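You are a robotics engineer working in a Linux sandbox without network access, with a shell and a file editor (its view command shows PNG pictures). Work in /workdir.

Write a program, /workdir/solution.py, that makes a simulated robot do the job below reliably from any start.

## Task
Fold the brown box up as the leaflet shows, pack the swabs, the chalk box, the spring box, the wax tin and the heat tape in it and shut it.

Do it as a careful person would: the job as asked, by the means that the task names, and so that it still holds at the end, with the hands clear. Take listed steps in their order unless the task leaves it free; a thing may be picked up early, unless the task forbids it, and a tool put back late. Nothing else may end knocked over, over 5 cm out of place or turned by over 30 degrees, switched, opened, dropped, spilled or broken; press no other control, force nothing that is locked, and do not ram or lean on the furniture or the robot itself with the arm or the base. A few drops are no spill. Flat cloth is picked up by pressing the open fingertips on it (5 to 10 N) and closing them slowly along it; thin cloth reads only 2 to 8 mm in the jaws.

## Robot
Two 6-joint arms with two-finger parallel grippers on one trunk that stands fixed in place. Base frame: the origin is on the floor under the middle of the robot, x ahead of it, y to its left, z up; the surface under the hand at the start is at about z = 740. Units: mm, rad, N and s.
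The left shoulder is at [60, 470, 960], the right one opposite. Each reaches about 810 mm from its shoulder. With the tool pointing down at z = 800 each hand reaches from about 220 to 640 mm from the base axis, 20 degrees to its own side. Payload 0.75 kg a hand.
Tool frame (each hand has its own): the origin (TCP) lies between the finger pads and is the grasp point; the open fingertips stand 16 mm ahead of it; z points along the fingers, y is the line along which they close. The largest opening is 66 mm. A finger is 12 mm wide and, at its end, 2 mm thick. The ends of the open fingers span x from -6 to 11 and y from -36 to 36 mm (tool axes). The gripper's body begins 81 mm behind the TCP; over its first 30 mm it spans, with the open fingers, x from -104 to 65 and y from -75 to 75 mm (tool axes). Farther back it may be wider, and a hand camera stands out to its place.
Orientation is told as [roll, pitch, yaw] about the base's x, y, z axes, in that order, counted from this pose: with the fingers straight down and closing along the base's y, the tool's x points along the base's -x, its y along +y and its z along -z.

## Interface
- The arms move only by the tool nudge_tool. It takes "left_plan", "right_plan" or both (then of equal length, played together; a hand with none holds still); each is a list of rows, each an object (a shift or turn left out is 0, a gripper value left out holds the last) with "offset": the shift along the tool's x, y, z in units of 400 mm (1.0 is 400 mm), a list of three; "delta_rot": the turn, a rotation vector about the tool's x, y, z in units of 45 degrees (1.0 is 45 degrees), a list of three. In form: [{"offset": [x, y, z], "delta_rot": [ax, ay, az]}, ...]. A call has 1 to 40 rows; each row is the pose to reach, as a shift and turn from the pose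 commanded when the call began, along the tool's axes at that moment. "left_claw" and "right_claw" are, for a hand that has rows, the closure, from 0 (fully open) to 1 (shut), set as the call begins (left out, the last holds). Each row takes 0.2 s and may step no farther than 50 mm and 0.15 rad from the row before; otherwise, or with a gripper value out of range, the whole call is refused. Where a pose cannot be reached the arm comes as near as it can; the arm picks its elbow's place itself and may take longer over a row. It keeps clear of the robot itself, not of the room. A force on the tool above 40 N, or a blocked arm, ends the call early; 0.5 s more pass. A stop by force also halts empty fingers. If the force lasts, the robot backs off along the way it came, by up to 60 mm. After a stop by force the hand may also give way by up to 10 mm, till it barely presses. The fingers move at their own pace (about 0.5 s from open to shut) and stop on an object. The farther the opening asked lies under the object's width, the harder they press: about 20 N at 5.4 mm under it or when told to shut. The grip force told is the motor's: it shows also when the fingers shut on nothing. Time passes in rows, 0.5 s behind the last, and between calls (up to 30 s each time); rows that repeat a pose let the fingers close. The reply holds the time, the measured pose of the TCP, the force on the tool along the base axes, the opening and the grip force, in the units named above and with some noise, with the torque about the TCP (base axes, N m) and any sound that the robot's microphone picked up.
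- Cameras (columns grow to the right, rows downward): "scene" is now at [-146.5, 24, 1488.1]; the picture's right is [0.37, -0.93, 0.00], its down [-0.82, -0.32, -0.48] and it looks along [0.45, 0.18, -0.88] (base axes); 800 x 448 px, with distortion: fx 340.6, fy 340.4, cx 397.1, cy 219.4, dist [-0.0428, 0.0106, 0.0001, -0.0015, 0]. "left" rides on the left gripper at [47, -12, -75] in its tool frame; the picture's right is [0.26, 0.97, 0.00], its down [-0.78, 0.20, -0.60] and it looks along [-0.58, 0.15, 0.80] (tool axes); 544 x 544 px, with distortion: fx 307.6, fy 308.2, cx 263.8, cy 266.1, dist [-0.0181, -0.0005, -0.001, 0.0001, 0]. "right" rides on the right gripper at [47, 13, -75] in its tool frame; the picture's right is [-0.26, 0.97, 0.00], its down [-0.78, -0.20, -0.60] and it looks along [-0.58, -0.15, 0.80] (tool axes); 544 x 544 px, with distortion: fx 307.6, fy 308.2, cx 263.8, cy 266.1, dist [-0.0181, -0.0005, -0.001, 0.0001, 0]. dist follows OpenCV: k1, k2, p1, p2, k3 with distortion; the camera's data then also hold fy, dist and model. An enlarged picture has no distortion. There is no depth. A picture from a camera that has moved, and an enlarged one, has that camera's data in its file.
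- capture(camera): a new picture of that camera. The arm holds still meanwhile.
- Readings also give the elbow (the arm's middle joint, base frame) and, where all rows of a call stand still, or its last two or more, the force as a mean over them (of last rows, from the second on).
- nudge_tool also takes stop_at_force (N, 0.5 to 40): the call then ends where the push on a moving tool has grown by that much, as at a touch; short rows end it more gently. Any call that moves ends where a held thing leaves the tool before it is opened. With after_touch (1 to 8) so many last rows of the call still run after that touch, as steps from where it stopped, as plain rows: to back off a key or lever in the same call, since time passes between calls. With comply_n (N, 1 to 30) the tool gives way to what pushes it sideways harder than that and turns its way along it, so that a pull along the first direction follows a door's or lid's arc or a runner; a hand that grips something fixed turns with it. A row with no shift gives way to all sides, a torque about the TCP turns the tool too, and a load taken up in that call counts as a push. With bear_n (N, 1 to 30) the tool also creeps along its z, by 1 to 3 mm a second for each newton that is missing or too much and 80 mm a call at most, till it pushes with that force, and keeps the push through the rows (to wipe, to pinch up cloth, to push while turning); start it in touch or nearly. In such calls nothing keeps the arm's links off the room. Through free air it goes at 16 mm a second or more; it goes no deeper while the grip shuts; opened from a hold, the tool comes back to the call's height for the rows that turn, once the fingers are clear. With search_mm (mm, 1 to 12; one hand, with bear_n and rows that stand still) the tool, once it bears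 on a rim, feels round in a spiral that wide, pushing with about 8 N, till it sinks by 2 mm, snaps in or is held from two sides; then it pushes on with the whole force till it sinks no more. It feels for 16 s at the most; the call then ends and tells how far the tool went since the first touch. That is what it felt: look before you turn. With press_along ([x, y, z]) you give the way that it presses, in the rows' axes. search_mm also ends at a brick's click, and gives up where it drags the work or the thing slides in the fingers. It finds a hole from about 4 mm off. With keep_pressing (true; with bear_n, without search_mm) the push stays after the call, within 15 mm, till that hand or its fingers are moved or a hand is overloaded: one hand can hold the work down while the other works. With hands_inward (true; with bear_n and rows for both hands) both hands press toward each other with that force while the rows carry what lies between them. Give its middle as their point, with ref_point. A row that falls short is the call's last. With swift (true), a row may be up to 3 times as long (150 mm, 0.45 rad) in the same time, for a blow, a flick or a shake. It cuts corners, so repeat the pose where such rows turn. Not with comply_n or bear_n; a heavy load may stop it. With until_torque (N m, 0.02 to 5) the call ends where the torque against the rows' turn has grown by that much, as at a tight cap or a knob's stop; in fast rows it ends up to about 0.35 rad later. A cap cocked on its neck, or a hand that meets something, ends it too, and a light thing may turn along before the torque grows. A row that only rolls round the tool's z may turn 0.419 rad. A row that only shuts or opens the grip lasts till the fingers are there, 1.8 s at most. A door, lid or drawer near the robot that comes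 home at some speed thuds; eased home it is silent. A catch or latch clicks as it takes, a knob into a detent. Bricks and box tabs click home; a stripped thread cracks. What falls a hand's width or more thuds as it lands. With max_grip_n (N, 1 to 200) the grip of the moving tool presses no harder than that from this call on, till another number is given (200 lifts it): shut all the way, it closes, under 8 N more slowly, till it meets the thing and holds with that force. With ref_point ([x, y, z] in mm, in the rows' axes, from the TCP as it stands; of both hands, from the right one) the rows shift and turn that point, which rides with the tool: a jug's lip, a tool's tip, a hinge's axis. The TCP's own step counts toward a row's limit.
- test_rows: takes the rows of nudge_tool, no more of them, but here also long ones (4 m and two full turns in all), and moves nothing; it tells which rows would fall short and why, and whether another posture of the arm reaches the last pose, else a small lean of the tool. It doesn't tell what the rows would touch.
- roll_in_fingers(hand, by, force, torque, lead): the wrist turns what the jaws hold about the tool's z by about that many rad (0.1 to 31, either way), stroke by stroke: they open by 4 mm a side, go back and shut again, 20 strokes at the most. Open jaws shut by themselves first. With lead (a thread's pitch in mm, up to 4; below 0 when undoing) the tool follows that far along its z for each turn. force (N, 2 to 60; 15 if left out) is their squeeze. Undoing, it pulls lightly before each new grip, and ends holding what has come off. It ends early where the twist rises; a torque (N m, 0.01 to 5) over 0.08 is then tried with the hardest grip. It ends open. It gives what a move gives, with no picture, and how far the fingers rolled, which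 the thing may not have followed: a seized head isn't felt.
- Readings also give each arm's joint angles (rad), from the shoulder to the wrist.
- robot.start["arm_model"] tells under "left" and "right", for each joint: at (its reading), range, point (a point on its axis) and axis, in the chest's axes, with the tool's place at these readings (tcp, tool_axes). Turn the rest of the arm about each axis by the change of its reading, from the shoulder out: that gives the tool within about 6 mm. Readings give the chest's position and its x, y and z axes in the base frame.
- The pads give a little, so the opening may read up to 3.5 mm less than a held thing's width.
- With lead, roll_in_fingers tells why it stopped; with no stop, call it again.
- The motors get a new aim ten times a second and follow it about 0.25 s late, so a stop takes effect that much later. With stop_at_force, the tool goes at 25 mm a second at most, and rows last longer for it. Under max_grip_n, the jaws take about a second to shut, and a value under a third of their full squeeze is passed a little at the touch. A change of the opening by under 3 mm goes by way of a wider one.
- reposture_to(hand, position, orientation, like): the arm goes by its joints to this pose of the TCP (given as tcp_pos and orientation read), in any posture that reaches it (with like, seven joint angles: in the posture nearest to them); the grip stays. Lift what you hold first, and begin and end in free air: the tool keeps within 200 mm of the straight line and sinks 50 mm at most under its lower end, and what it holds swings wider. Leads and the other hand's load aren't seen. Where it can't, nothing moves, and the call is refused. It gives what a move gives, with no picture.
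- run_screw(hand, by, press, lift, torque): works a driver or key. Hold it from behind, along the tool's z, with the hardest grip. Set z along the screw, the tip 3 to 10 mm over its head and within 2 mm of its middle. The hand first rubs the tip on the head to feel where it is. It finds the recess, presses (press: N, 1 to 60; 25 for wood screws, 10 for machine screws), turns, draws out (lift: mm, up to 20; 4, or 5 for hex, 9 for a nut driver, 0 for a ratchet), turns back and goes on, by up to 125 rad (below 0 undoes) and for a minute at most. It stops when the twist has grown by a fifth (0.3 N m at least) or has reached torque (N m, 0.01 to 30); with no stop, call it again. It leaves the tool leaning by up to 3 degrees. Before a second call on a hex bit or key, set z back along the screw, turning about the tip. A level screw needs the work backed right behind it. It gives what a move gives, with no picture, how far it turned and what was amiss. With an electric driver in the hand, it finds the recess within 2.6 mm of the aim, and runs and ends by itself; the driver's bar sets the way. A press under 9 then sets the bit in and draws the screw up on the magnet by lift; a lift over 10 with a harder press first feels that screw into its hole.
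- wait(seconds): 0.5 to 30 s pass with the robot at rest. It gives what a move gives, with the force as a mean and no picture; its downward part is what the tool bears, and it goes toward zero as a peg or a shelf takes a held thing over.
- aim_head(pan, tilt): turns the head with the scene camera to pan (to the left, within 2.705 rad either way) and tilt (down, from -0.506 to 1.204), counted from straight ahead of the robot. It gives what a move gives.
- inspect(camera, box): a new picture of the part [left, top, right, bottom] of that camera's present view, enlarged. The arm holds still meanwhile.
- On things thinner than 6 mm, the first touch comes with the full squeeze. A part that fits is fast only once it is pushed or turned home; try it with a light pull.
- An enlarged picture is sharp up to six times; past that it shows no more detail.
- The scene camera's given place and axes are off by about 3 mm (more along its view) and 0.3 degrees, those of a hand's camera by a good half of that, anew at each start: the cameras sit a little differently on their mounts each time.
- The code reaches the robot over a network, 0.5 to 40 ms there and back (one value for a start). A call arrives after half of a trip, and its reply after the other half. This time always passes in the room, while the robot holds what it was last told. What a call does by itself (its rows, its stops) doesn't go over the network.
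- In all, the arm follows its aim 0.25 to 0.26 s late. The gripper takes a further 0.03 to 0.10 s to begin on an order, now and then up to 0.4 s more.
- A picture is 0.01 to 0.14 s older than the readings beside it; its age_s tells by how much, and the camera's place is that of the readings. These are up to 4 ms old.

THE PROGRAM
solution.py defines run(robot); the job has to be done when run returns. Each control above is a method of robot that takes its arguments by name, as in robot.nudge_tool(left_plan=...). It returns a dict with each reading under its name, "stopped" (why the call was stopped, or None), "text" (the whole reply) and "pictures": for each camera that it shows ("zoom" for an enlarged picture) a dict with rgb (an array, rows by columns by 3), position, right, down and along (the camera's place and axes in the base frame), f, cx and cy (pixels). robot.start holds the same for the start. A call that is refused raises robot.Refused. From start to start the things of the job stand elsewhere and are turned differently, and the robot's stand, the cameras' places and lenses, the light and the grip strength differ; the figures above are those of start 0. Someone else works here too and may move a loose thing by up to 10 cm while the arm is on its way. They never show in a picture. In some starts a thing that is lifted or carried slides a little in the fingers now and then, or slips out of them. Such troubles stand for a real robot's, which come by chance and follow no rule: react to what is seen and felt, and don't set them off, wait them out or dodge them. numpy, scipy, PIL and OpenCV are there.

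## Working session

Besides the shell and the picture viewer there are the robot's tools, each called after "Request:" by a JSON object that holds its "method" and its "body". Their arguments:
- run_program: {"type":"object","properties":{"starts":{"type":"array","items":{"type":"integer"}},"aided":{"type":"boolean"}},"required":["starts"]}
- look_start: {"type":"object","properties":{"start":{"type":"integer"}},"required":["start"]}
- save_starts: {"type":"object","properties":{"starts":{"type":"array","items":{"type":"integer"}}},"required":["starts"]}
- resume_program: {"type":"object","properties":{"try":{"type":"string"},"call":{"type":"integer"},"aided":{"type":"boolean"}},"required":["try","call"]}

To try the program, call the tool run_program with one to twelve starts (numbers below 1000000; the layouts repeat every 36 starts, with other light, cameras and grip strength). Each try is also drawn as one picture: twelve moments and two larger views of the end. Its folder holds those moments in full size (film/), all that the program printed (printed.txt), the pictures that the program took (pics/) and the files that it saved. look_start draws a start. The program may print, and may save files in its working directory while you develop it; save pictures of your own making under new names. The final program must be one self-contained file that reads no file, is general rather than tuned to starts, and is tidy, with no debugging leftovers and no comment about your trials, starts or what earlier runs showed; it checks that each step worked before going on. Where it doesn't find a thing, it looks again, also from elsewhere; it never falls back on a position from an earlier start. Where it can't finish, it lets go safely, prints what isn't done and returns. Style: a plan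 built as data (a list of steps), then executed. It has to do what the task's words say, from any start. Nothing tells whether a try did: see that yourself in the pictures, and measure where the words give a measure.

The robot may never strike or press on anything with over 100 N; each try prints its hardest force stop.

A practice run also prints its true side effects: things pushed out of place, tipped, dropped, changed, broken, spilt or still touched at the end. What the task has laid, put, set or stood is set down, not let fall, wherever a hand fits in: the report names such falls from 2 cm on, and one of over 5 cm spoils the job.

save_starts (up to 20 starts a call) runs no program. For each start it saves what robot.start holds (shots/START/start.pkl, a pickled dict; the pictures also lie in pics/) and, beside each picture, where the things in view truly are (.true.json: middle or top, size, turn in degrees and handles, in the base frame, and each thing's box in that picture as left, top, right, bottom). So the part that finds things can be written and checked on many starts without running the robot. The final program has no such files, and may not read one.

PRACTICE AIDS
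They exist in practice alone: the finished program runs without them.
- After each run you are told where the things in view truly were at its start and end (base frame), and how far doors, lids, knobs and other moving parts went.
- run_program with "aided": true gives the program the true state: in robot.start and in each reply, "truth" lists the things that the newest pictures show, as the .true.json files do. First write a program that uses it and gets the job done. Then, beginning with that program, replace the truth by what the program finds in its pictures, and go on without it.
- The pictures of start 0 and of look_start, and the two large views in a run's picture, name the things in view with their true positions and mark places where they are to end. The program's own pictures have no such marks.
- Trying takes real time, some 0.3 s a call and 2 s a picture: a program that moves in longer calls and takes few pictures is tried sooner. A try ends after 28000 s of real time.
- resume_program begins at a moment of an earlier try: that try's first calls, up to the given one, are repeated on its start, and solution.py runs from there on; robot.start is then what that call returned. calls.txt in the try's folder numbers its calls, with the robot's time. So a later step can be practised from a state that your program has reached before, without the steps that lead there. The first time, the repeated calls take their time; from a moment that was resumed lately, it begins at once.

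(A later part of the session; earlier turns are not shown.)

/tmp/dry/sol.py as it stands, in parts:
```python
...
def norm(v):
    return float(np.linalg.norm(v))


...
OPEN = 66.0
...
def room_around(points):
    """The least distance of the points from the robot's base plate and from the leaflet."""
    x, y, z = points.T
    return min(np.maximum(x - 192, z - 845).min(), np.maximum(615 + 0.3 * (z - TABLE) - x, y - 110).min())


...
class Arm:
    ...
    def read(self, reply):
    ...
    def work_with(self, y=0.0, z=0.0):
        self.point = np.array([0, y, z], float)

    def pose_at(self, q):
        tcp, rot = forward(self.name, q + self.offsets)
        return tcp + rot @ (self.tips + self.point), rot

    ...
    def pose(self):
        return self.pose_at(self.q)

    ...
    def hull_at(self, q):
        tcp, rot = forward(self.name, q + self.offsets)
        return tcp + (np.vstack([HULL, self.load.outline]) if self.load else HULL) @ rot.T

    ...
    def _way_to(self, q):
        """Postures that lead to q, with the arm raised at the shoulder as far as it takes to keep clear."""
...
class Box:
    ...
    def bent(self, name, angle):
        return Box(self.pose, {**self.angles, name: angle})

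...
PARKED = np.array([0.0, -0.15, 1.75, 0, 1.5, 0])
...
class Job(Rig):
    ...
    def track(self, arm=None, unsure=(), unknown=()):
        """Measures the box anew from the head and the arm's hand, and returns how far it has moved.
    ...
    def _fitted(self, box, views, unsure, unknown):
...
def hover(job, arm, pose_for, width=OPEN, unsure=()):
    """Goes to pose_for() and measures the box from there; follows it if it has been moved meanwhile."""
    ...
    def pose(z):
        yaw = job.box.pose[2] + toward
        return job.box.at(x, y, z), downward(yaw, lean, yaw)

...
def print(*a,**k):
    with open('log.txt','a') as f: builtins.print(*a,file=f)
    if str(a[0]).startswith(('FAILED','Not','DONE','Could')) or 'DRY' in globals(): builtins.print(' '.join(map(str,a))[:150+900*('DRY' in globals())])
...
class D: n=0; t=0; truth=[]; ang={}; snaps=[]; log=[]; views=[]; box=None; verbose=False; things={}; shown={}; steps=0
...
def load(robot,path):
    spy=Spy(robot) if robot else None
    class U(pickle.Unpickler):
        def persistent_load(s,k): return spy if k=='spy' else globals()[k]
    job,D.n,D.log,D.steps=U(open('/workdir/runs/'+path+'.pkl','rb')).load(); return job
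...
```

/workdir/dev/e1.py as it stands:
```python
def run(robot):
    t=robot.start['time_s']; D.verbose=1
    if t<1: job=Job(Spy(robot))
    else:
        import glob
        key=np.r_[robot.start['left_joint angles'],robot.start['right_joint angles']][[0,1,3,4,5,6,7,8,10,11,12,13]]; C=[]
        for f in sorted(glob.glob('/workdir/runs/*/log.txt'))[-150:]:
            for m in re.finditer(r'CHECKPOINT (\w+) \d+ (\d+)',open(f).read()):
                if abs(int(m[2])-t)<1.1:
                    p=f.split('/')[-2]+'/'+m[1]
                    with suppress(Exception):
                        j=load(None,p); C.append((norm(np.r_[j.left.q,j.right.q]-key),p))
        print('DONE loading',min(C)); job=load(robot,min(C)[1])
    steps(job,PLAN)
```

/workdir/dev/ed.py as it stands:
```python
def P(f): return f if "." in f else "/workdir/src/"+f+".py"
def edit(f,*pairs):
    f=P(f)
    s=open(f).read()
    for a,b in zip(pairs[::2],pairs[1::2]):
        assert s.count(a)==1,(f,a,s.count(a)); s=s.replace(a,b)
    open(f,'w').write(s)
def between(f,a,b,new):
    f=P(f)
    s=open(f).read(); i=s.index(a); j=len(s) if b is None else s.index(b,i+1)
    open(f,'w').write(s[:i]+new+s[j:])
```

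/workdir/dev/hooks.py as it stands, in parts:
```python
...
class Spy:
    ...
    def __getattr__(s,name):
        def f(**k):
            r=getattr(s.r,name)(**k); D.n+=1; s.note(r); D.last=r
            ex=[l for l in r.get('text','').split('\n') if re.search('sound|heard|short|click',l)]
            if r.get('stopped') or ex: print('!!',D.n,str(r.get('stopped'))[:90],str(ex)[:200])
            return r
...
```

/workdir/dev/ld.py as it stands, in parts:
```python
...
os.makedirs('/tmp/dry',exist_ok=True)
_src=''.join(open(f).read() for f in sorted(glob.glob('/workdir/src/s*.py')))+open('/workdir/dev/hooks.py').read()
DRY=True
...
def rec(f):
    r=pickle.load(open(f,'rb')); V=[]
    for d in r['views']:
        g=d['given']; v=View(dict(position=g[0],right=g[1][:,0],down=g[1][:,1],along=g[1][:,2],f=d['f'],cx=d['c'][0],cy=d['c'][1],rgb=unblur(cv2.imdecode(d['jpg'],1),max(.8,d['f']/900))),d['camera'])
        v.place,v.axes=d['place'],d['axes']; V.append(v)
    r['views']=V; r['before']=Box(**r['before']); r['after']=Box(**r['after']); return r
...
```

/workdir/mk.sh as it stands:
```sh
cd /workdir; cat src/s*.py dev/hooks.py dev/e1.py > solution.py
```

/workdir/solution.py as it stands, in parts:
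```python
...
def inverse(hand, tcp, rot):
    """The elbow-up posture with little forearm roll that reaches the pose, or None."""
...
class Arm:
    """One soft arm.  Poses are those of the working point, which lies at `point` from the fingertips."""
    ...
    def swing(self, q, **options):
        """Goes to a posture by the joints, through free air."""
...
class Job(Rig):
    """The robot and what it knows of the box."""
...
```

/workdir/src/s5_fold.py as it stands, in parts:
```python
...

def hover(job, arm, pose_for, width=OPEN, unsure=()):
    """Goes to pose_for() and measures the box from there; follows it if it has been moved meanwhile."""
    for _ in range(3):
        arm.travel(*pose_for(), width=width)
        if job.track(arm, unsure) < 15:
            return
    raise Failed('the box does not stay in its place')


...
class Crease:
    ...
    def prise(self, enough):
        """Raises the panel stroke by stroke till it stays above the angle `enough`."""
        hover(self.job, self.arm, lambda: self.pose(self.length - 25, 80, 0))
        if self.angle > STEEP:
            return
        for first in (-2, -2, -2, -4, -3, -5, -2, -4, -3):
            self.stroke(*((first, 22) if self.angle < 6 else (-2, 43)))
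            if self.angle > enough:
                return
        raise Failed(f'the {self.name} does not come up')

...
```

View /tmp/a.jpg

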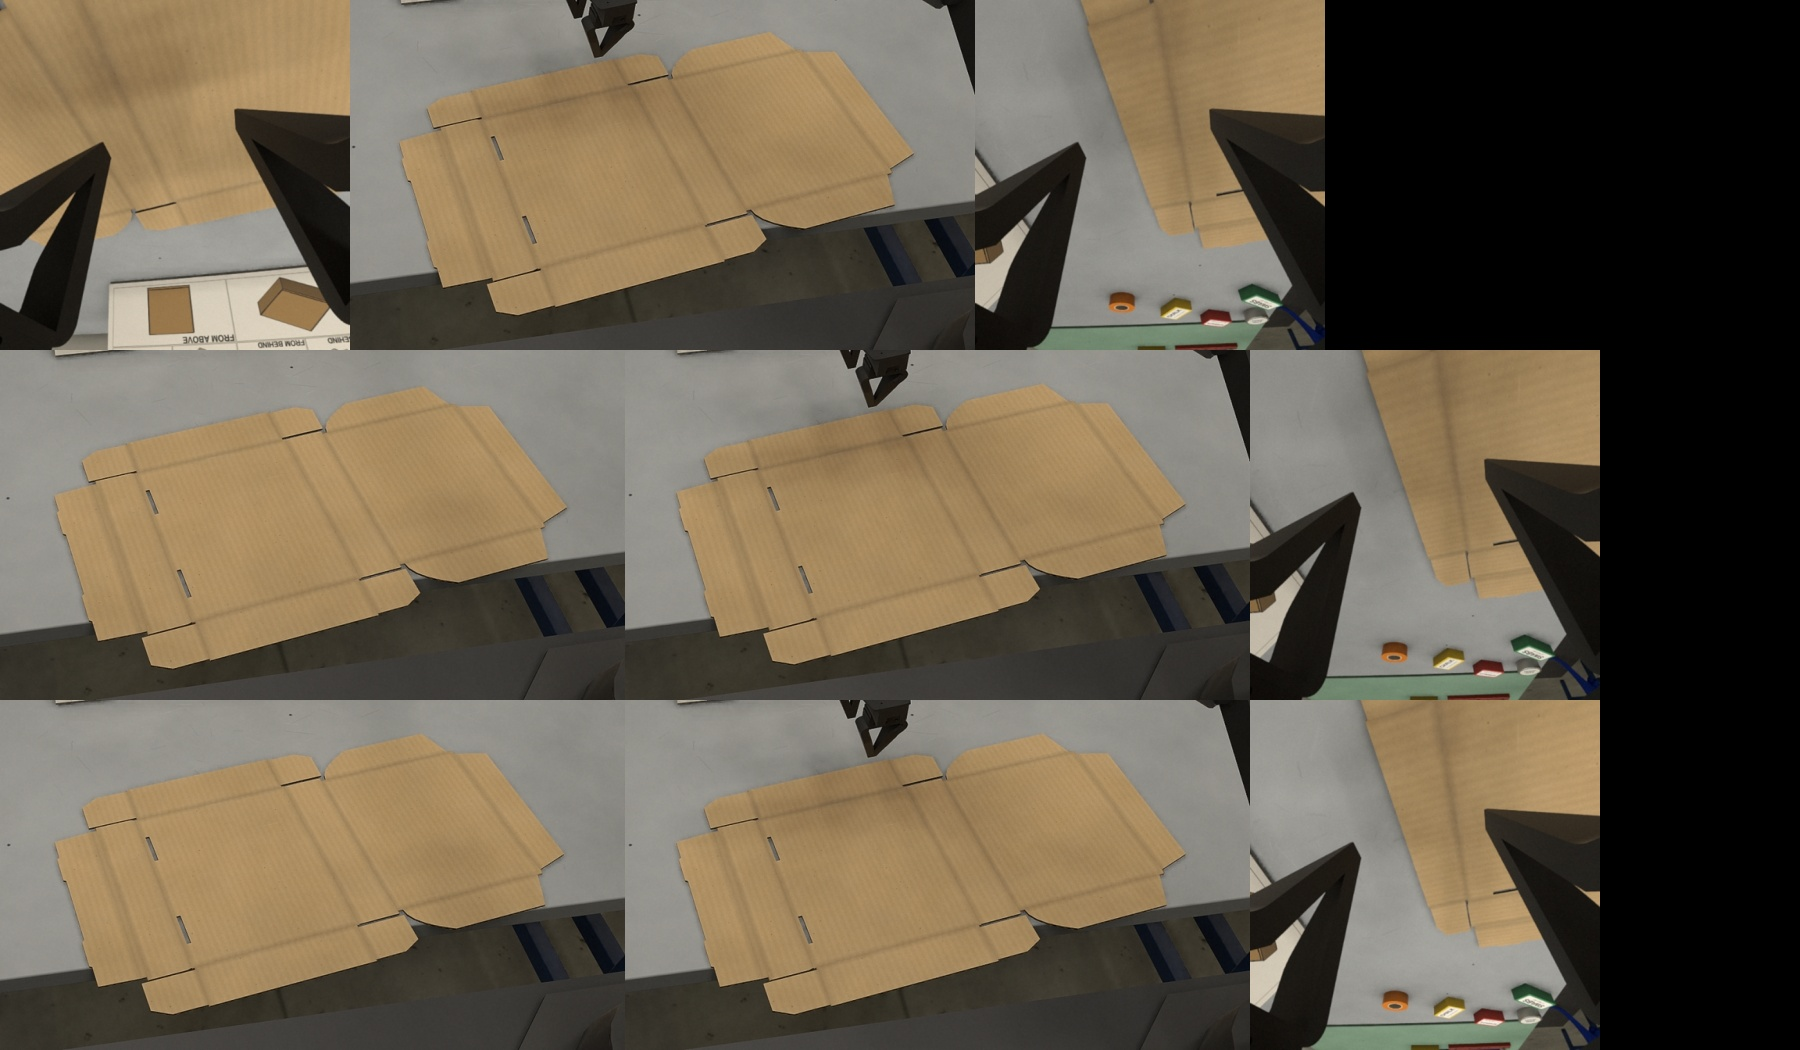

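```bash
cd /workdir && ls runs/09[2-6]*/log.txt | wc -l; grep -h -A0 "stroke+5" runs/09[2-6]*/log.txt | head -30; python - <<'E'
import re,glob,numpy as np
F=[]
for f in sorted(glob.glob('/workdir/runs/0[89]*/log.txt')):
    L=open(f).read().split('\n'); cur=[]
    for l in L:
        m=re.search(r'stroke\+(\d+) r .* F \[\s*(-?\d+)\s+(-?\d+)\s+(-?\d+)\]',l)
        if m and m[1]=='5': cur.append([int(m[i]) for i in (2,3,4)])
        elif cur:
            p=[c for c in cur if c[2]>12]
            if p: F.append((f.split('/')[-2],p[0][2],np.linalg.norm(p[0]),p[-1][2]))
            cur=[]
a=np.array([x[1:] for x in F]); print(len(a)); print(np.percentile(a,[1,10,25,50,75,90,97,100],axis=0).round())
E
```

```text
10
99 157 stroke+5 r e [-3.2  2.2  0.2] z6.0 w 66.0 F [-5 -2  4] B397,-218,742,0 t0 
100 158 stroke+5 r e [-0.7  1.5 -1.6] z4.2 w 66.0 F [2 2 3] B397,-218,742,0 t0 
101 159 stroke+5 r e [ 0.1 -0.5 -0.5] z5.3 w 66.0 F [-3 -2  2] B397,-218,742,0 t0 
102 160 stroke+5 r e [ 0.  -0.5  2.6] z3.4 w 66.0 F [ 9  3 26] B397,-218,741,0 t0 
--
112 174 stroke+5 r e [-1.   2.2  1.6] z7.4 w 65.7 F [1 0 4] B391,-219,741,0 t0 
113 175 stroke+5 r e [-2.8  1.3 -2.4] z3.4 w 65.4 F [-12  -5   6] B391,-219,741,0 t0 
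114 176 stroke+5 r e [-2.3  1.6 -2.3] z3.5 w 65.1 F [-15  -7   6] B391,-219,741,0 t0 
115 177 stroke+5 r e [-1.2  1.2  2.6] z3.4 w 65.7 F [ 4  2 28] B391,-219,741,0 t0 
--
143 227 stroke+5 r e [-0.5 -0.4 -1.3] z4.5 w 66.0 F [-4 -5  5] B407,-221,742,-1 t0 
144 229 stroke+5 r e [ 0.9 -0.   1.5] z2.3 w 65.7 F [-1 -4 28] B407,-221,741,-1 t0 
--
154 242 stroke+5 r e [ 2.  -0.3  1.2] z7.0 w 66.0 F [-2 -2  4] B411,-221,742,-1 t0 
155 243 stroke+5 r e [ 2.   0.8 -0.5] z5.3 w 66.0 F [0 0 4] B411,-221,742,-1 t0 
156 244 stroke+5 r e [ 1.1  1.1 -0.1] z5.7 w 66.0 F [ 2  2 -8] B411,-221,742,-1 t0 
157 246 stroke+5 r e [0.4 0.8 1.7] z2.5 w 65.7 F [ 0  1 30] B411,-221,741,-1 t0 
158 247 stroke+5 r e [-0.2 -0.1  0. ] z2.5 w 65.7 F [-2 -1 22] B411,-221,741,-1 t0 
--
196 298 stroke+5 r e [ 0.8 -0.  -0.5] z5.3 w 66.0 F [-2 -2  4] B397,-215,741,0 t0 
197 299 stroke+5 r e [ 0.3 -1.3  1.7] z2.5 w 65.4 F [-2 -1 30] B397,-215,741,0 t0 
--
78 118 stroke+5 r e [-0.3  0.7 -0.7] z5.1 w 66.0 F [1 0 4] B421,-189,741,-35 t0 
79 119 stroke+5 r e [-1.5  0.4  0.7] z1.5 w 65.7 F [ 4  2 23] B421,-189,741,-35 t0 
--
89 132 stroke+5 r e [ 0.3  0.3 -0.2] z5.6 w 65.8 F [3 1 3] B410,-183,741,-35 t0 
90 134 stroke+5 r e [-1.8 -0.8  0.9] z1.7 w 65.7 F [-2 -1 23] B410,-183,741,-35 t0 
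--
115 180 stroke+5 r e [ 0.4 -0.2 -0.2] z5.6 w 66.0 F [-4 -5  5] B419,-217,742,1 t0 
116 181 stroke+5 r e [-1.4 -1.5  0.6] z1.4 w 65.7 F [-1  0 28] B419,-217,741,1 t0 
187
[[21. 21. 21.]
 [22. 23. 22.]
 [24. 24. 24.]
 [25. 26. 25.]
 [27. 28. 27.]
 [29. 29. 28.]
 [31. 31. 29.]
 [34. 34. 30.]]
```

```bash
cd /workdir/dev && cat > t_hov.py <<'E'
from ld import *
class J(Job):
    def __init__(s): pass
    def place_camera(s,v): v.place=v.p0.copy()
job=J()
for d in sorted(glob.glob('../runs/09[2-6]*'))[int(sys.argv[1])::2]:
    fs=sorted(glob.glob(d+'/tr*.pkl')); R=[pickle.load(open(f,'rb')) for f in fs]
    out=[]
    for name in ('far side','near side'):
        ks=[k for k,r in enumerate(R) if tuple(r['unsure'])==(name,) and not r['unknown']]
        if not ks: continue
        for k in (ks[0]-1,ks[-1]):
            r=rec(fs[k]); 
            if len(r['views'])!=2: continue
            for v in r['views']: v.p0=v.place.copy()
            res=[job._fitted(r['before'].bent(name,a),r['views'],(),(name,)).angles[name] for a in (0,75)]
            h=job._fitted(r['before'].bent(name,0),r['views'][:1],(),(name,)).angles[name]
            out.append('%s T%.0f both %.0f %.0f head %.0f'%(name[0],r['truth'][name] or 0,*res,h))
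    print(d[8:],' | '.join(out),flush=True)
E
(timeout 550 python t_hov.py 0 > /tmp/h0.txt & timeout 550 python t_hov.py 1 > /tmp/h1.txt; wait); cat /tmp/h0.txt /tmp/h1.txt
```

```text
095_start1005 f T0 both -0 -0 head -1 | f T80 both 82 82 head 82 | n T1 both 1 1 head 1 | n T80 both 80 80 head 76
095_start1033 f T0 both 0 0 head 0 | f T81 both 82 82 head 82 | n T1 both -1 -1 head 0 | n T80 both 79 79 head 69
095_start112 f T0 both -0 -0 head -0 | f T81 both 82 82 head 83 | n T1 both -1 -1 head 1 | n T80 both 81 81 head 69
096_start1005 f T0 both -0 -0 head -1 | f T80 both 82 82 head 82 | n T1 both 0 0 head 1 | n T81 both 80 80 head 70
096_start110 f T0 both -0 -0 head -0 | f T80 both 82 82 head 82 | n T1 both 1 1 head 0 | n T80 both 79 79 head 72
095_start1011 f T0 both -1 -1 head 87 | f T80 both 82 82 head 83 | n T1 both 1 1 head 1 | n T80 both 80 80 head 69
095_start110 f T0 both -0 -0 head -0 | f T80 both 82 82 head 82 | n T1 both 0 0 head 1 | n T81 both 79 79 head 74
095_start27 f T0 both -0 -0 head -0 | f T80 both 81 81 head 82 | n T1 both 0 0 head 1 | n T80 both 80 80 head 70
096_start109 f T0 both -0 -0 head -0 | f T81 both 82 82 head 83 | n T1 both 0 0 head 1 | n T80 both 79 79 head 72
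096_start112 f T0 both -0 -0 head -0 | f T81 both 82 82 head 82 | n T1 both -0 -0 head 2 | n T81 both 81 81 head 74
```

```bash
cd /workdir && python - <<'E'
import re,glob,numpy as np
rows=[]
for f in sorted(glob.glob('/workdir/runs/0[89]*/log.txt')):
    L=open(f).read().split('\n'); cur=[]
    for l in L:
        m=re.search(r'stroke\+(\d+) r .* w ([\d.]+) F \[\s*(-?\d+)\s+(-?\d+)\s+(-?\d+)\]',l)
        if m: cur.append((int(m[1]),float(m[2]),[int(m[i]) for i in (3,4,5)]))
        elif ' track ' in l and cur:
            d={c[0]:c for c in cur}
            t=re.search(r'([fn])s=(-?\d+)/(-?\d+)',l)
            if all(k in d for k in (5,6,9)) and t: rows.append((f.split('/')[-2],t[1],d[5][2],d[6][1:],d[9][1:],t[3]))
            cur=[]
for r in rows[-60:]: print(*r)
a=np.array([[np.linalg.norm(r[2]),np.linalg.norm(r[3][1]),np.linalg.norm(r[4][1])] for r in rows]); print(len(a)); print(np.percentile(a,[1,10,25,50,75,90,97,100],axis=0).round())
E
grep -h "stopped in row" runs/09*/printed.txt runs/09*/log.txt | cut -c1-140
```

```text
090_start35 n [2, 0, 24] (62.9, [-9, -3, 21]) (53.2, [-10, -1, 22]) 10
090_start35 n [-1, 1, 26] (60.5, [-5, -1, 22]) (51.3, [-12, -4, 22]) 35
090_start36 f [0, 0, 24] (64.3, [19, 5, 21]) (27.2, [1, 1, 18]) 10
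090_start36 f [5, 1, 26] (63.8, [17, 3, 22]) (52.5, [10, 1, 17]) 35
090_start36 n [1, -1, 24] (60.9, [-7, 0, 22]) (58.7, [-11, -3, 23]) 11
090_start36 n [-5, -3, 26] (59.8, [-10, -3, 23]) (51.0, [-12, -3, 24]) 36
090_start38 f [8, 4, 25] (62.4, [20, 8, 20]) (60.1, [12, 6, 22]) 12
090_start38 f [-8, -5, 25] (61.1, [18, 6, 25]) (50.7, [11, 4, 18]) 37
090_start38 n [-2, -1, 27] (61.1, [-8, -3, 25]) (58.8, [-10, -4, 25]) 12
090_start38 n [-4, -2, 28] (61.6, [-8, -3, 25]) (51.5, [-11, -6, 23]) 37
090_start39 f [3, 2, 26] (64.0, [11, 0, 20]) (61.2, [12, 4, 22]) 13
090_start39 f [0, -1, 24] (61.6, [13, 0, 21]) (49.1, [9, 2, 16]) 35
090_start39 n [0, 1, 26] (62.0, [-8, -2, 20]) (57.7, [-10, -4, 22]) 12
090_start39 n [3, 2, 26] (62.0, [-5, 0, 19]) (50.7, [-13, -4, 20]) 28
090_start42 f [-6, -3, 22] (63.8, [15, 4, 21]) (61.3, [11, 5, 24]) 12
090_start42 f [-7, -4, 25] (62.3, [13, 3, 22]) (51.0, [11, 2, 18]) 38
090_start42 n [-1, 0, 28] (61.4, [-4, 0, 22]) (55.9, [-10, -4, 25]) 11
090_start42 n [1, 2, 27] (58.7, [-7, -2, 18]) (49.8, [-14, -5, 22]) 34
095_start1005 f [9, 3, 26] (62.3, [13, 5, 23]) (59.8, [12, 4, 23]) 12
095_start1005 f [4, 2, 28] (61.1, [4, -1, 24]) (50.8, [10, 2, 20]) 38
095_start1005 n [-1, -4, 28] (62.6, [-10, -3, 21]) (58.3, [-11, -4, 23]) 12
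095_start1005 n [-2, -1, 22] (61.1, [-8, -2, 24]) (50.8, [-13, -3, 20]) 36
095_start1005 n [-2, -1, 30] (49.6, [-3, 0, 15]) (27.3, [-10, -4, 12]) 50
095_start1011 f [4, 2, 23] (64.0, [11, 0, 21]) (61.3, [12, 3, 21]) 12
095_start1011 f [-2, -1, 23] (61.6, [8, 0, 20]) (50.2, [7, -1, 16]) 36
095_start1011 n [-1, 0, 28] (60.9, [-8, -3, 20]) (56.5, [-9, -4, 24]) 12
095_start1011 n [1, 0, 24] (60.9, [-6, -1, 22]) (50.5, [-12, -4, 18]) 36
095_start1033 f [-7, -4, 24] (63.8, [14, 4, 21]) (55.5, [11, 4, 17]) 11
095_start1033 f [2, 1, 25] (60.8, [17, 6, 21]) (51.3, [9, 1, 16]) 35
095_start1033 n [2, 2, 23] (62.8, [-9, -3, 22]) (58.0, [-6, -1, 23]) 12
095_start1033 n [0, 0, 30] (60.1, [-5, -2, 19]) (49.8, [-11, -5, 22]) 36
095_start110 f [11, 6, 25] (61.5, [19, 8, 21]) (27.9, [-2, 0, 26]) 10
095_start110 f [-4, -2, 24] (60.6, [19, 6, 20]) (51.6, [12, 4, 16]) 34
095_start110 n [1, 1, 27] (62.4, [-9, -2, 20]) (60.0, [-10, -3, 24]) 12
095_start110 n [-2, -1, 28] (60.3, [-7, -3, 21]) (50.7, [-13, -5, 21]) 36
095_start110 n [-3, -3, 28] (51.0, [-5, -3, 19]) (25.5, [-8, -2, 11]) 54
095_start112 f [1, 0, 27] (65.0, [5, -2, 20]) (62.4, [10, 4, 25]) 13
095_start112 f [6, 2, 24] (61.7, [16, 2, 23]) (50.6, [8, 0, 21]) 38
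095_start112 n [-2, -3, 26] (61.0, [-11, -5, 24]) (58.6, [-12, -4, 24]) 12
095_start112 n [-1, -1, 27] (59.8, [-10, -5, 23]) (50.9, [-13, -6, 20]) 35
095_start27 f [3, 3, 22] (64.0, [18, 5, 22]) (61.2, [10, 5, 23]) 12
095_start27 f [9, 4, 22] (62.4, [18, 5, 22]) (48.8, [10, 2, 16]) 34
095_start27 n [0, 0, 24] (61.6, [-8, -2, 24]) (44.5, [-3, 0, 7]) 9
095_start27 n [2, 2, 21] (61.6, [-7, -2, 19]) (44.1, [-6, -2, 17]) 29
096_start1005 f [-1, -1, 30] (63.2, [8, 1, 24]) (60.5, [12, 5, 25]) 12
096_start1005 f [3, 0, 30] (60.5, [15, 5, 28]) (50.2, [9, 2, 19]) 37
096_start1005 n [-1, 0, 28] (63.2, [-11, -2, 24]) (60.5, [-12, -3, 24]) 13
096_start1005 n [-5, -4, 29] (59.8, [-9, -5, 24]) (49.9, [-13, -5, 22]) 37
096_start109 f [2, 0, 29] (64.2, [14, 2, 22]) (54.1, [10, 2, 17]) 12
096_start109 f [2, 2, 26] (62.1, [18, 5, 21]) (49.9, [9, 1, 17]) 37
096_start109 n [-1, -2, 27] (61.1, [-3, 2, 18]) (52.8, [-8, -1, 20]) 10
096_start109 n [0, -1, 25] (61.1, [-6, -1, 18]) (48.1, [-14, -4, 20]) 31
096_start110 f [-1, -1, 24] (63.0, [17, 6, 22]) (60.6, [14, 6, 23]) 12
096_start110 f [3, 2, 27] (60.6, [14, 4, 22]) (50.4, [10, 4, 19]) 36
096_start110 n [1, 0, 26] (62.4, [-9, -3, 21]) (56.7, [-12, -4, 23]) 12
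096_start110 n [-4, -2, 28] (59.7, [-4, 1, 20]) (50.1, [-13, -6, 21]) 35
096_start112 f [0, 0, 22] (64.3, [17, 4, 20]) (61.7, [13, 4, 22]) 13
096_start112 f [1, 0, 22] (61.7, [13, 2, 23]) (49.4, [8, -1, 18]) 36
096_start112 n [-3, -4, 23] (60.7, [-9, -4, 23]) (58.6, [-12, -4, 25]) 12
096_start112 n [1, 1, 23] (60.7, [-7, -2, 21]) (51.1, [-12, -5, 22]) 36
187
[[21. 18.  8.]
 [23. 22. 18.]
 [24. 23. 21.]
 [26. 25. 24.]
 [27. 28. 26.]
 [28. 29. 27.]
 [30. 31. 28.]
 [30. 32. 29.]]
Could not fold up the near side: a move ended early: stopped in row 9 (right hand): the force on the tool passed its limit at 40 N (the read
Could not fold up the far side: a move ended early: stopped in row 2 (right hand): the force on the tool passed its limit at 40 N (the readi
Could not fold up the near side: a move ended early: stopped in row 1 (right hand): the force on the tool passed its limit at 40 N (the read
Could not fold up the near side: a move ended early: stopped in row 2 (right hand): the force on the tool passed its limit at 40 N (the read
Could not fold up the far side: a move ended early: stopped in row 9 (right hand): the force on the tool passed its limit at 40 N (the readi
!! 152 stopped in row 2 (right hand): the held thing left the tool; the commanded pose is now the []
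!! 197 stopped in row 2 (right hand): the held thing left the tool; the commanded pose is now the []
!! 130 stopped in row 2 (right hand): the held thing left the tool; the commanded pose is now the []
!! 110 stopped in row 2 (right hand): the held thing left the tool; the commanded pose is now the []
!! 154 stopped in row 2 (right hand): the held thing left the tool; the commanded pose is now the []
!! 114 stopped in row 2 (right hand): the held thing left the tool; the commanded pose is now the []
!! 159 stopped in row 2 (right hand): the held thing left the tool; the commanded pose is now the []
!! 128 stopped in row 2 (right hand): the held thing left the tool; the commanded pose is now the []
!! 125 stopped in row 2 (right hand): the held thing left the tool; the commanded pose is now the []
!! 168 stopped in row 2 (right hand): the held thing left the tool; the commanded pose is now the []
!! 119 stopped in row 2 (right hand): the held thing left the tool; the commanded pose is now the []
!! 162 stopped in row 2 (right hand): the held thing left the tool; the commanded pose is now the []
!! 171 stopped in row 1 (right hand): the force on the tool passed its limit at 40 N (the reading []
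Could not fold up the near side: a move ended early: stopped in row 1 (right hand): the force on the tool passed its limit at 40 N (the read
!! 131 stopped in row 2 (right hand): the held thing left the tool; the commanded pose is now the []
!! 107 stopped in row 2 (right hand): the held thing left the tool; the commanded pose is now the []
!! 116 stopped in row 2 (right hand): the held thing left the tool; the commanded pose is now the []
!! 156 stopped in row 2 (right hand): the held thing left the tool; the commanded pose is now the []
!! 165 stopped in row 2 (right hand): the force on the tool passed its limit at 40 N (the reading []
Could not fold up the near side: a move ended early: stopped in row 2 (right hand): the force on the tool passed its limit at 40 N (the read
!! 196 stopped in row 2 (right hand): the held thing left the tool; the commanded pose is now the []
!! 80 stopped in row 2 (right hand): the held thing left the tool; the commanded pose is now the []
!! 124 stopped in row 2 (right hand): the held thing left the tool; the commanded pose is now the []
!! 97 stopped in row 2 (right hand): the held thing left the tool; the commanded pose is now the []
!! 138 stopped in row 2 (right hand): the held thing left the tool; the commanded pose is now the []
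!! 118 stopped in row 2 (right hand): the held thing left the tool; the commanded pose is now the []
!! 157 stopped in row 2 (right hand): the held thing left the tool; the commanded pose is now the []
!! 78 stopped in row 2 (right hand): the held thing left the tool; the commanded pose is now the []
!! 119 stopped in row 2 (right hand): the held thing left the tool; the commanded pose is now the []
```

```bash
cd /workdir/dev && python - <<'E'
from ed import *
edit('s5_fold','''def hover(job, arm, pose_for, width=OPEN, unsure=()):''','''def hover(job, arm, pose_for, width=OPEN, unsure=(), unknown=()):''',
'''        if job.track(arm, unsure) < 15:''','''        if job.track(arm, unsure, unknown) < 15:''',
'''        hover(self.job, self.arm, lambda: self.pose(self.length - 25, 80, 0))''','''        hover(self.job, self.arm, lambda: self.pose(self.length - 25, 80, 0), unknown=(self.name,))''')
edit('/workdir/dev/hooks.py','''            if r.get('stopped') or ex:''','''            if 'out of reach' in r.get('text',''): print('FAILEDTEXT'); print(r['text'])
            if r.get('stopped') or ex:''')
E
cd .. && sh mk.sh
```

```text
(no output)
```

Request:
{"method": "run_program", "body": {"starts": [158,166,167], "aided": true}}

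```text
start 158: the program ran to its end; ended at 901 s after 506 calls; force stops 0; side effects: none; picture: runs/098_start158/film.png
truly, at the start (base frame, mm): brown box middle [504.0, -298.0, 741.0], turned 177.0 degrees; swabs middle [506.0, 97.0, 750.0], turned -172.0 degrees; brown box inside top [504.0, -300.0, 743.0], turned 177.0 degrees; chalk box middle [347.0, -62.0, 749.0], turned 8.0 degrees; spring box middle [475.0, -28.0, 750.0], turned 83.0 degrees; wax tin middle [352.0, 228.0, 750.0], turned -121.0 degrees; heat tape middle [311.0, 10.0, 749.0], turned -15.0 degrees; brown box right front ear middle [381.0, -168.0, 741.0], turned to -0.0 degrees (shut 90.0, open 0.0); brown box right side middle [374.0, -290.0, 741.0], turned to 0.0 degrees (shut 90.0, open 0.0); brown box front wall middle [511.0, -177.0, 741.0], turned to -0.0 degrees (shut 90.0, open 0.0); brown box wall top middle [513.0, -150.0, 741.0], turned to -0.0 degrees (shut 90.0, open 0.0); brown box inner wall middle [514.0, -123.0, 741.0], turned to 0.0 degrees (shut 90.0, open 0.0); brown box right back ear middle [367.0, -410.0, 741.0], turned to 0.0 degrees (shut 90.0, open 0.0); brown box back wall middle [497.0, -419.0, 741.0], turned to -0.0 degrees (shut 90.0, open 0.0); brown box left front ear middle [642.0, -184.0, 741.0], turned to -0.0 degrees (shut 90.0, open 0.0); brown box left side middle [634.0, -306.0, 741.0], turned to 0.0 degrees (shut 90.0, open 0.0)
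truly, at the end (base frame, mm): brown box middle [387.0, -36.0, 741.0], turned -179.0 degrees; brown box inside top [387.0, -38.0, 743.0], turned -179.0 degrees; cross bar middle [402.0, 555.0, 749.0], turned 1.0 degrees; baby sleeve middle [421.0, 623.0, 746.0], turned -91.0 degrees; spacer block middle [575.0, 558.0, 751.0], turned -3.0 degrees; brown box back wall middle [388.0, -132.0, 766.0], turned to 90.5 degrees (shut 90.0, open 0.0)
truly, parts that move: brown box right front ear turns from 90 (shut) to 0 (open) degrees: -0 at the start, -35.7 to 155.5 on the way, 89.6 at the end; brown box right side turns from 90 (shut) to 0 (open) degrees: 0 at the start, 0 to 150.3 on the way, 89.4 at the end; brown box front wall turns from 90 (shut) to 0 (open) degrees: -0 at the start, -0.8 to 90.6 on the way, 89.4 at the end; brown box wall top turns from 90 (shut) to 0 (open) degrees: -0 at the start, -0.2 to 97.9 on the way, 89.5 at the end; brown box inner wall turns from 90 (shut) to 0 (open) degrees: 0 at the start, 0 to 109.6 on the way, 89.7 at the end; brown box right back ear turns from 90 (shut) to 0 (open) degrees: 0 at the start, -36.3 to 154.1 on the way, 89.9 at the end; brown box back wall turns from 90 (shut) to 0 (open) degrees: -0 at the start, -1.1 to 90.5 on the way, 90.5 at the end; brown box left front ear turns from 90 (shut) to 0 (open) degrees: -0 at the start, -33 to 150.1 on the way, 89.6 at the end
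DONE B387,-36,741,1 t0 BW=90

start 166: the program ran to its end; ended at 980 s after 553 calls; force stops 0; side effects: none; picture: runs/098_start166/film.png
truly, at the start (base frame, mm): brown box middle [547.0, -291.0, 741.0], turned -176.0 degrees; swabs middle [359.0, -3.0, 750.0], turned -63.0 degrees; brown box inside top [547.0, -293.0, 743.0], turned -176.0 degrees; chalk box middle [537.0, 206.0, 749.0], turned -123.0 degrees; spring box middle [558.0, -19.0, 750.0], turned -86.0 degrees; wax tin middle [419.0, 100.0, 750.0], turned 165.0 degrees; heat tape middle [644.0, 157.0, 749.0], turned 32.0 degrees; brown box right front ear middle [409.0, -177.0, 741.0], turned to -0.0 degrees (shut 90.0, open 0.0); brown box right side middle [416.0, -299.0, 741.0], turned to 0.0 degrees (shut 90.0, open 0.0); brown box front wall middle [539.0, -171.0, 741.0], turned to -0.0 degrees (shut 90.0, open 0.0); brown box wall top middle [538.0, -143.0, 741.0], turned to -0.0 degrees (shut 90.0, open 0.0); brown box inner wall middle [536.0, -117.0, 741.0], turned to 0.0 degrees (shut 90.0, open 0.0); brown box right back ear middle [424.0, -419.0, 741.0], turned to 0.0 degrees (shut 90.0, open 0.0); brown box back wall middle [554.0, -412.0, 741.0], turned to -0.0 degrees (shut 90.0, open 0.0); brown box left front ear middle [669.0, -161.0, 741.0], turned to -0.0 degrees (shut 90.0, open 0.0); brown box left side middle [677.0, -283.0, 741.0], turned to 0.0 degrees (shut 90.0, open 0.0)
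truly, at the end (base frame, mm): brown box middle [382.0, -25.0, 741.0], turned -178.0 degrees; brown box inside top [382.0, -27.0, 743.0], turned -178.0 degrees; cross bar middle [452.0, 555.0, 749.0], turned 1.0 degrees; baby sleeve middle [471.0, 623.0, 746.0], turned -91.0 degrees; spacer block middle [625.0, 558.0, 751.0], turned -3.0 degrees
truly, parts that move: brown box right front ear turns from 90 (shut) to 0 (open) degrees: -0 at the start, -36.7 to 154.8 on the way, 89.6 at the end; brown box right side turns from 90 (shut) to 0 (open) degrees: 0 at the start, -1.1 to 150.6 on the way, 89.6 at the end; brown box front wall turns from 90 (shut) to 0 (open) degrees: -0 at the start, -1.3 to 90.6 on the way, 89.4 at the end; brown box wall top turns from 90 (shut) to 0 (open) degrees: -0 at the start, -0.2 to 97.8 on the way, 90.5 at the end; brown box inner wall turns from 90 (shut) to 0 (open) degrees: 0 at the start, -0.1 to 108.8 on the way, 88.6 at the end; brown box right back ear turns from 90 (shut) to 0 (open) degrees: 0 at the start, -37.2 to 154.6 on the way, 89.9 at the end; brown box back wall turns from 90 (shut) to 0 (open) degrees: -0 at the start, -0.7 to 24.3 on the way, 23.9 at the end; brown box left front ear turns from 90 (shut) to 0 (open) degrees: -0 at the start, -34.1 to 154.5 on the way, 89.6 at the end
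DONE B382,-25,741,2 t0

start 167: the program ran to its end; ended at 904 s after 502 calls; force stops 0; side effects: none; picture: runs/098_start167/film.png
truly, at the start (base frame, mm): brown box middle [437.0, -215.0, 741.0], turned -172.0 degrees; swabs middle [480.0, 182.0, 750.0], turned 115.0 degrees; brown box inside top [438.0, -217.0, 743.0], turned -172.0 degrees; chalk box middle [384.0, 276.0, 749.0], turned -116.0 degrees; spring box middle [562.0, 44.0, 750.0], turned -142.0 degrees; wax tin middle [440.0, 73.0, 750.0], turned 112.0 degrees; heat tape middle [288.0, 33.0, 749.0], turned 78.0 degrees; brown box right front ear middle [290.0, -113.0, 741.0], turned to -0.0 degrees (shut 90.0, open 0.0); brown box front wall middle [420.0, -96.0, 741.0], turned to -0.0 degrees (shut 90.0, open 0.0); brown box right side middle [308.0, -234.0, 741.0], turned to 0.0 degrees (shut 90.0, open 0.0); brown box wall top middle [416.0, -69.0, 741.0], turned to -0.0 degrees (shut 90.0, open 0.0); brown box inner wall middle [412.0, -42.0, 741.0], turned to 0.0 degrees (shut 90.0, open 0.0); brown box right back ear middle [326.0, -353.0, 741.0], turned to 0.0 degrees (shut 90.0, open 0.0); brown box left front ear middle [549.0, -75.0, 741.0], turned to -0.0 degrees (shut 90.0, open 0.0); brown box back wall middle [455.0, -335.0, 741.0], turned to -0.0 degrees (shut 90.0, open 0.0); brown box left side middle [567.0, -196.0, 741.0], turned to 0.0 degrees (shut 90.0, open 0.0)
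truly, at the end (base frame, mm): brown box middle [382.0, -26.0, 741.0], turned 180.0 degrees; brown box inside top [382.0, -28.0, 743.0], turned 180.0 degrees; cross bar middle [352.0, 605.0, 749.0], turned 1.0 degrees; spacer block middle [525.0, 608.0, 751.0], turned -3.0 degrees; baby sleeve middle [371.0, 673.0, 746.0], turned -91.0 degrees
truly, parts that move: brown box right front ear turns from 90 (shut) to 0 (open) degrees: -0 at the start, -33.8 to 155.4 on the way, 89.6 at the end; brown box front wall turns from 90 (shut) to 0 (open) degrees: -0 at the start, -3 to 90.6 on the way, 89.4 at the end; brown box right side turns from 90 (shut) to 0 (open) degrees: 0 at the start, 0 to 149.8 on the way, 89.8 at the end; brown box wall top turns from 90 (shut) to 0 (open) degrees: -0 at the start, -0.2 to 98 on the way, 94.9 at the end; brown box inner wall turns from 90 (shut) to 0 (open) degrees: 0 at the start, 0 to 108.9 on the way, 84.3 at the end; brown box right back ear turns from 90 (shut) to 0 (open) degrees: 0 at the start, -34.3 to 155.5 on the way, 90 at the end; brown box left front ear turns from 90 (shut) to 0 (open) degrees: -0 at the start, -36.9 to 149.3 on the way, 89.6 at the end; brown box back wall turns from 90 (shut) to 0 (open) degrees: -0 at the start, -0.9 to 30.9 on the way, 30.6 at the end
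DONE B382,-26,741,0 t0
```

```bash
cd /workdir/dev && cat ../src/s1_kin.py | sed -n 20,130p; tail -22 ../runs/097_start158/calls.txt | tr '\n' ';'; echo; tail -22 ../runs/097_start167/calls.txt | tr '\n' ';'; echo; tail -14 ../runs/098_start167/calls.txt | tr '\n' ';'; cat > t_park.py <<'E'
from ld import *
for d in ('098_start158','098_start167'):
    job=load(None,d+'/c27')
    R=[l for l in D.log if l[1]=='right']
    a=job.right; a.goal=R[-2][3]; a.q=R[-2][2]; a.work_with()
    way=a._way_to(PARKED); L=cKDTree(job.left.hull_at(job.left.q))
    for q in way: print(np.degrees(q),a.pose_at(q)[0],'left %.0f'%L.query(a.hull_at(q))[0].min(),'room %.0f'%room_around(a.hull_at(q)),'minx %.0f'%a.hull_at(q)[:,0].min())
E
python t_park.py
```

```text
class Unreachable(Failed):
    """No posture of the arm gives the pose."""


def check(holds, complaint):
    if not holds:
        raise Failed(complaint)


# ---------------------------------------------------------------- geometry

def sind(a):
    return np.sin(np.radians(a))


def cosd(a):
    return np.cos(np.radians(a))


def norm(v):
    return float(np.linalg.norm(v))


def unit(v):
    return np.asarray(v, float) / norm(v)


def wrap(angle, period=360):
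    return (angle + period / 2) % period - period / 2


def exp_rot(vector):
    return cv2.Rodrigues(np.asarray(vector, float))[0]


def log_rot(matrix):
    return Rotation.from_matrix(matrix).as_rotvec()


def turn(axis, degrees):
    return exp_rot(np.radians(degrees) * np.asarray(axis, float))


def frame(z, y):
    """Tool axes with the fingers along z that close along (about) y."""
    z = unit(z)
    x = unit(np.cross(y, z))
    return np.array([x, np.cross(z, x), z]).T


# ---------------------------------------------------------------- kinematics (joints in rad)

SIDE = {'left': -1, 'right': 1}
SHOULDER = {'left': np.array([60., 470, 960]), 'right': np.array([60., -470, 960])}
UPPER_ARM, FOREARM, HAND = np.array([60., 0, 300]), 300.0, 199.7
JOINT_LOW = np.array([-0.9, -1.815, 0.3, -3.054, -1.8326, -3.054])
JOINT_HIGH = np.array([1.6, 1.2217, 3.0, 3.054, 2.199, 3.054])
LINK_MASSES = [(1, (20.7, 0, 226.5), 0.79), (2, (0, 0, 105.7), 0.32), (3, (0, 0, -48.7), 0.41),
               (4, (0, 0, 46.7), 0.115), (5, (-20, 0, 110), 0.6)]
FINGERS_DOWN = np.diag([-1., 1, -1])


def links(hand, q):
    """For each joint a point on its axis, the axis, and the axes of the link behind it."""
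    point, rot, out = SHOULDER[hand], np.eye(3), []
    roll = SIDE[hand] * Z
    for angle, axis, link in zip(q, (roll, Y, Y, roll, Y, roll), (0 * Z, 0 * Z, UPPER_ARM, FOREARM * Z, 0 * Z, 0 * Z)):
        point = point + rot @ link
        rot = rot @ exp_rot(axis * angle)
        out.append((point, rot @ axis, rot))
    return [np.array(part) for part in zip(*out)]


def forward(hand, q):
    points, _, rots = links(hand, q)
    return points[5] + rots[5][:, 2] * HAND, rots[5]


def jacobian(hand, q, lever=0 * Z):
    """Jacobian of the point that lies at `lever` (tool axes) from the TCP."""
    points, axes, rots = links(hand, q)
    return np.vstack([np.cross(axes, points[5] + rots[5] @ (HAND * Z + lever) - points).T, axes.T])


def inverse(hand, tcp, rot):
    """The elbow-up posture with little forearm roll that reaches the pose, or None."""
    wrist = tcp - rot[:, 2] * HAND - SHOULDER[hand]
    far, upper, side = norm(wrist), norm(UPPER_ARM), SIDE[hand]
    if not 50 < far < upper + FOREARM - 0.5:
        return None
    waist, kink = np.arctan2(wrist[1], wrist[0]), np.arctan2(UPPER_ARM[0], UPPER_ARM[2])
    lean = np.arctan2(norm(wrist[:2]), wrist[2]) - np.arccos((upper**2 + far**2 - FOREARM**2) / (2 * upper * far))
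    bend = np.pi - np.arccos((upper**2 + FOREARM**2 - far**2) / (2 * upper * FOREARM))
    m = (exp_rot(Z * waist) @ exp_rot(Y * (lean + bend))).T @ rot
    flip = 1 if m[0, 2] > -0.3 * abs(m[1, 2]) else -1
    q = np.array([side * waist, lean - kink, bend + kink, side * np.arctan2(flip * m[1, 2], flip * m[0, 2]),
                  flip * np.arccos(np.clip(m[2, 2], -1, 1)), side * np.arctan2(flip * m[2, 1], -flip * m[2, 0])])
    return q if np.all(q >= JOINT_LOW) and np.all(q <= JOINT_HIGH) else None


def gravity_torque(hand, q):
    points, axes, rots = links(hand, q)
    torque = np.zeros(6)
    for k, centre, mass in LINK_MASSES:
        arm = points[k] + rots[k] @ centre - points[:k + 1]
        torque[:k + 1] += (np.cross(arm, -9.81e-3 * mass * Z) * axes[:k + 1]).sum(1)
    return torque


527 902.6 s wait;528 904.9 s nudge_tool;529 907.5 s nudge_tool;530 908.7 s nudge_tool;531 911.0 s nudge_tool;532 912.2 s nudge_tool;533 914.5 s nudge_tool;534 915.2 s reposture_to;535 919.2 s nudge_tool;536 919.9 s reposture_to;537 923.9 s nudge_tool;538 923.9 s inspect;539 929.2 s nudge_tool;540 929.2 s inspect;541 929.3 s capture;542 932.3 s nudge_tool;543 934.0 s nudge_tool;544 942.5 s wait;545 944.9 s nudge_tool;546 948.8 s nudge_tool;547 948.8 s inspect;548 948.9 s capture;
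502 897.1 s wait;503 899.5 s nudge_tool;504 902.2 s nudge_tool;505 903.3 s nudge_tool;506 905.7 s nudge_tool;507 906.8 s nudge_tool;508 909.1 s nudge_tool;509 909.9 s reposture_to;510 913.7 s nudge_tool;511 914.5 s reposture_to;512 918.4 s nudge_tool;513 918.4 s inspect;514 923.2 s nudge_tool;515 923.2 s inspect;516 923.3 s capture;517 926.5 s nudge_tool;518 928.2 s nudge_tool;519 936.7 s wait;520 939.2 s nudge_tool;521 942.9 s nudge_tool;522 942.9 s inspect;523 943.0 s capture;
489 860.6 s nudge_tool;490 865.4 s nudge_tool;491 870.2 s nudge_tool;492 872.8 s nudge_tool;493 875.2 s nudge_tool;494 878.2 s nudge_tool;495 879.9 s nudge_tool;496 888.4 s wait;497 890.8 s nudge_tool;498 896.1 s nudge_tool;499 896.1 s inspect;500 896.2 s capture;501 900.4 s nudge_tool;502 904.1 s nudge_tool;[  48.5   22.5  106.  -118.4  -38.    90. ] [304.9 -25.1 865.3] left 106 room 65 minx 240
[  48.    22.2  106.  -117.2  -36.8   89.2] [313.4 -24.3 869.7] left 107 room 72 minx 245
[  46.6   21.3  105.8 -113.9  -33.3   86.6] [338.9 -23.9 882.8] left 113 room 91 minx 262
[  44.4   19.9  105.6 -108.4  -27.6   82.4] [380.5 -29.4 904.6] left 122 room 102 minx 286
[  41.4   17.9  105.2 -101.   -19.9   76.8] [434.7 -48.5 933.7] left 133 room 134 minx 314
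[ 37.7  15.6 104.8 -92.1 -10.5  70. ] [493.7 -88.4 966.8] left 176 room 161 minx 324
[ 33.5  12.9 104.3 -81.8   0.2  62.2] [ 545.9 -151.5  998.2] left 246 room 126 minx 335
[ 29.   10.  103.7 -70.7  11.9  53.8] [ 579.3 -232.  1021.9] left 309 room 108 minx 346
[ 24.2   6.9 103.2 -59.2  24.   45. ] [ 586.7 -316.8 1034.4] left 373 room 111 minx 355
[ 19.5   3.9 102.6 -47.6  36.1  36.2] [ 568.8 -390.8 1036.4] left 423 room 129 minx 361
[ 15.    1.  102.1 -36.5  47.7  27.8] [ 533.6 -443.6 1032.6] left 462 room 159 minx 358
[ 10.8  -1.7 101.6 -26.3  58.4  20. ] [ 491.8 -473.3 1028.5] left 489 room 191 minx 354
[  7.1  -4.  101.1 -17.3  67.8  13.2] [ 451.8 -484.4 1027.8] left 508 room 205 minx 350
[  4.1  -6.  100.8 -10.   75.5   7.6] [ 418.9 -484.6 1030.9] left 518 room 211 minx 340
[  1.8  -7.4 100.5  -4.5  81.2   3.4] [ 395.1 -480.5 1036.1] left 525 room 196 minx 324
[  0.5  -8.3 100.3  -1.1  84.8   0.9] [ 380.8 -476.6 1040.6] left 530 room 192 minx 315
[  0.   -8.6 100.3   0.   85.9   0. ] [ 376.1 -475.1 1042.3] left 531 room 195 minx 312
[  49.5   23.4  104.5 -119.   -38.2   96.7] [300.7 -13.6 865.3] left 109 room 61 minx 236
[  49.    23.1  104.4 -117.9  -37.    95.7] [309.3 -12.8 869.8] left 110 room 69 minx 242
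[  47.6   22.2  104.3 -114.5  -33.5   93. ] [335.1 -12.2 883.4] left 116 room 90 minx 259
[  45.3   20.7  104.1 -109.   -27.7   88.5] [377.2 -17.4 905.9] left 126 room 104 minx 283
[  42.2   18.7  103.9 -101.6  -20.    82.5] [432.4 -36.5 935.8] left 135 room 131 minx 312
[ 38.5  16.3 103.5 -92.6 -10.6  75.2] [492.8 -76.9 969.7] left 180 room 165 minx 323
[ 34.2  13.5 103.2 -82.3   0.1  66.8] [ 546.6 -141.2 1001.5] left 251 room 128 minx 335
[ 29.6  10.5 102.8 -71.1  11.8  57.8] [ 581.3 -223.6 1025.3] left 315 room 109 minx 346
[ 24.7   7.4 102.4 -59.5  23.9  48.3] [ 589.3 -310.7 1037.2] left 380 room 112 minx 354
[ 19.9   4.3 102.  -47.9  36.   38.9] [ 571.3 -386.9 1038.4] left 432 room 130 minx 359
[ 15.3   1.3 101.6 -36.7  47.6  29.8] [ 535.3 -441.6 1033.5] left 472 room 161 minx 358
[ 11.   -1.5 101.2 -26.5  58.4  21.5] [ 492.2 -472.3 1028.5] left 500 room 193 minx 354
[  7.2  -3.9 100.9 -17.4  67.8  14.2] [ 451. -484. 1027.] left 519 room 208 minx 351
[  4.2  -5.9 100.6 -10.   75.5   8.1] [ 417.1 -484.4 1029.6] left 530 room 212 minx 339
[  1.9  -7.4 100.4  -4.5  81.2   3.7] [ 392.5 -480.3 1034.5] left 537 room 195 minx 323
[  0.5  -8.3 100.3  -1.1  84.8   0.9] [ 377.8 -476.3 1038.8] left 540 room 193 minx 313
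[  0.   -8.6 100.3   0.   85.9   0. ] [ 372.9 -474.7 1040.5] left 541 room 195 minx 309
```

```bash
cd /workdir && cat > dev/e_sw.py <<'E'
def run(robot):
    job=Job(Spy(robot)); a=job.right; q0=a.q.copy(); q0[1]-=0.08; rng=np.random.default_rng(0)
    global forward
    f0=forward; S=[]
    send0=Arm._send
    def send(s,poses,**k): S[:]=[inverse(s.name,*p) for p in poses]; return send0(s,poses,**k)
    Arm._send=send
    for k in range(60):
        q=PARKED if k%2==0 else q0+rng.normal(0,.03,6)*(1,0,0,1,1,1)
        try: a.swing(q); ok=1
        except Failed as e: ok=0; print('Could not',k,e,np.degrees(a.q))
        j=np.argmin([abs(s[4]) for s in S]); print(k,ok,j+1,len(S),[np.degrees(s[3:5]) for s in S[j-1:j+2]])
        if not ok: a.swing(q)
    print('DONE')
E
cat src/s*.py dev/hooks.py dev/e_sw.py > solution.py
```

```text
(no output)
```

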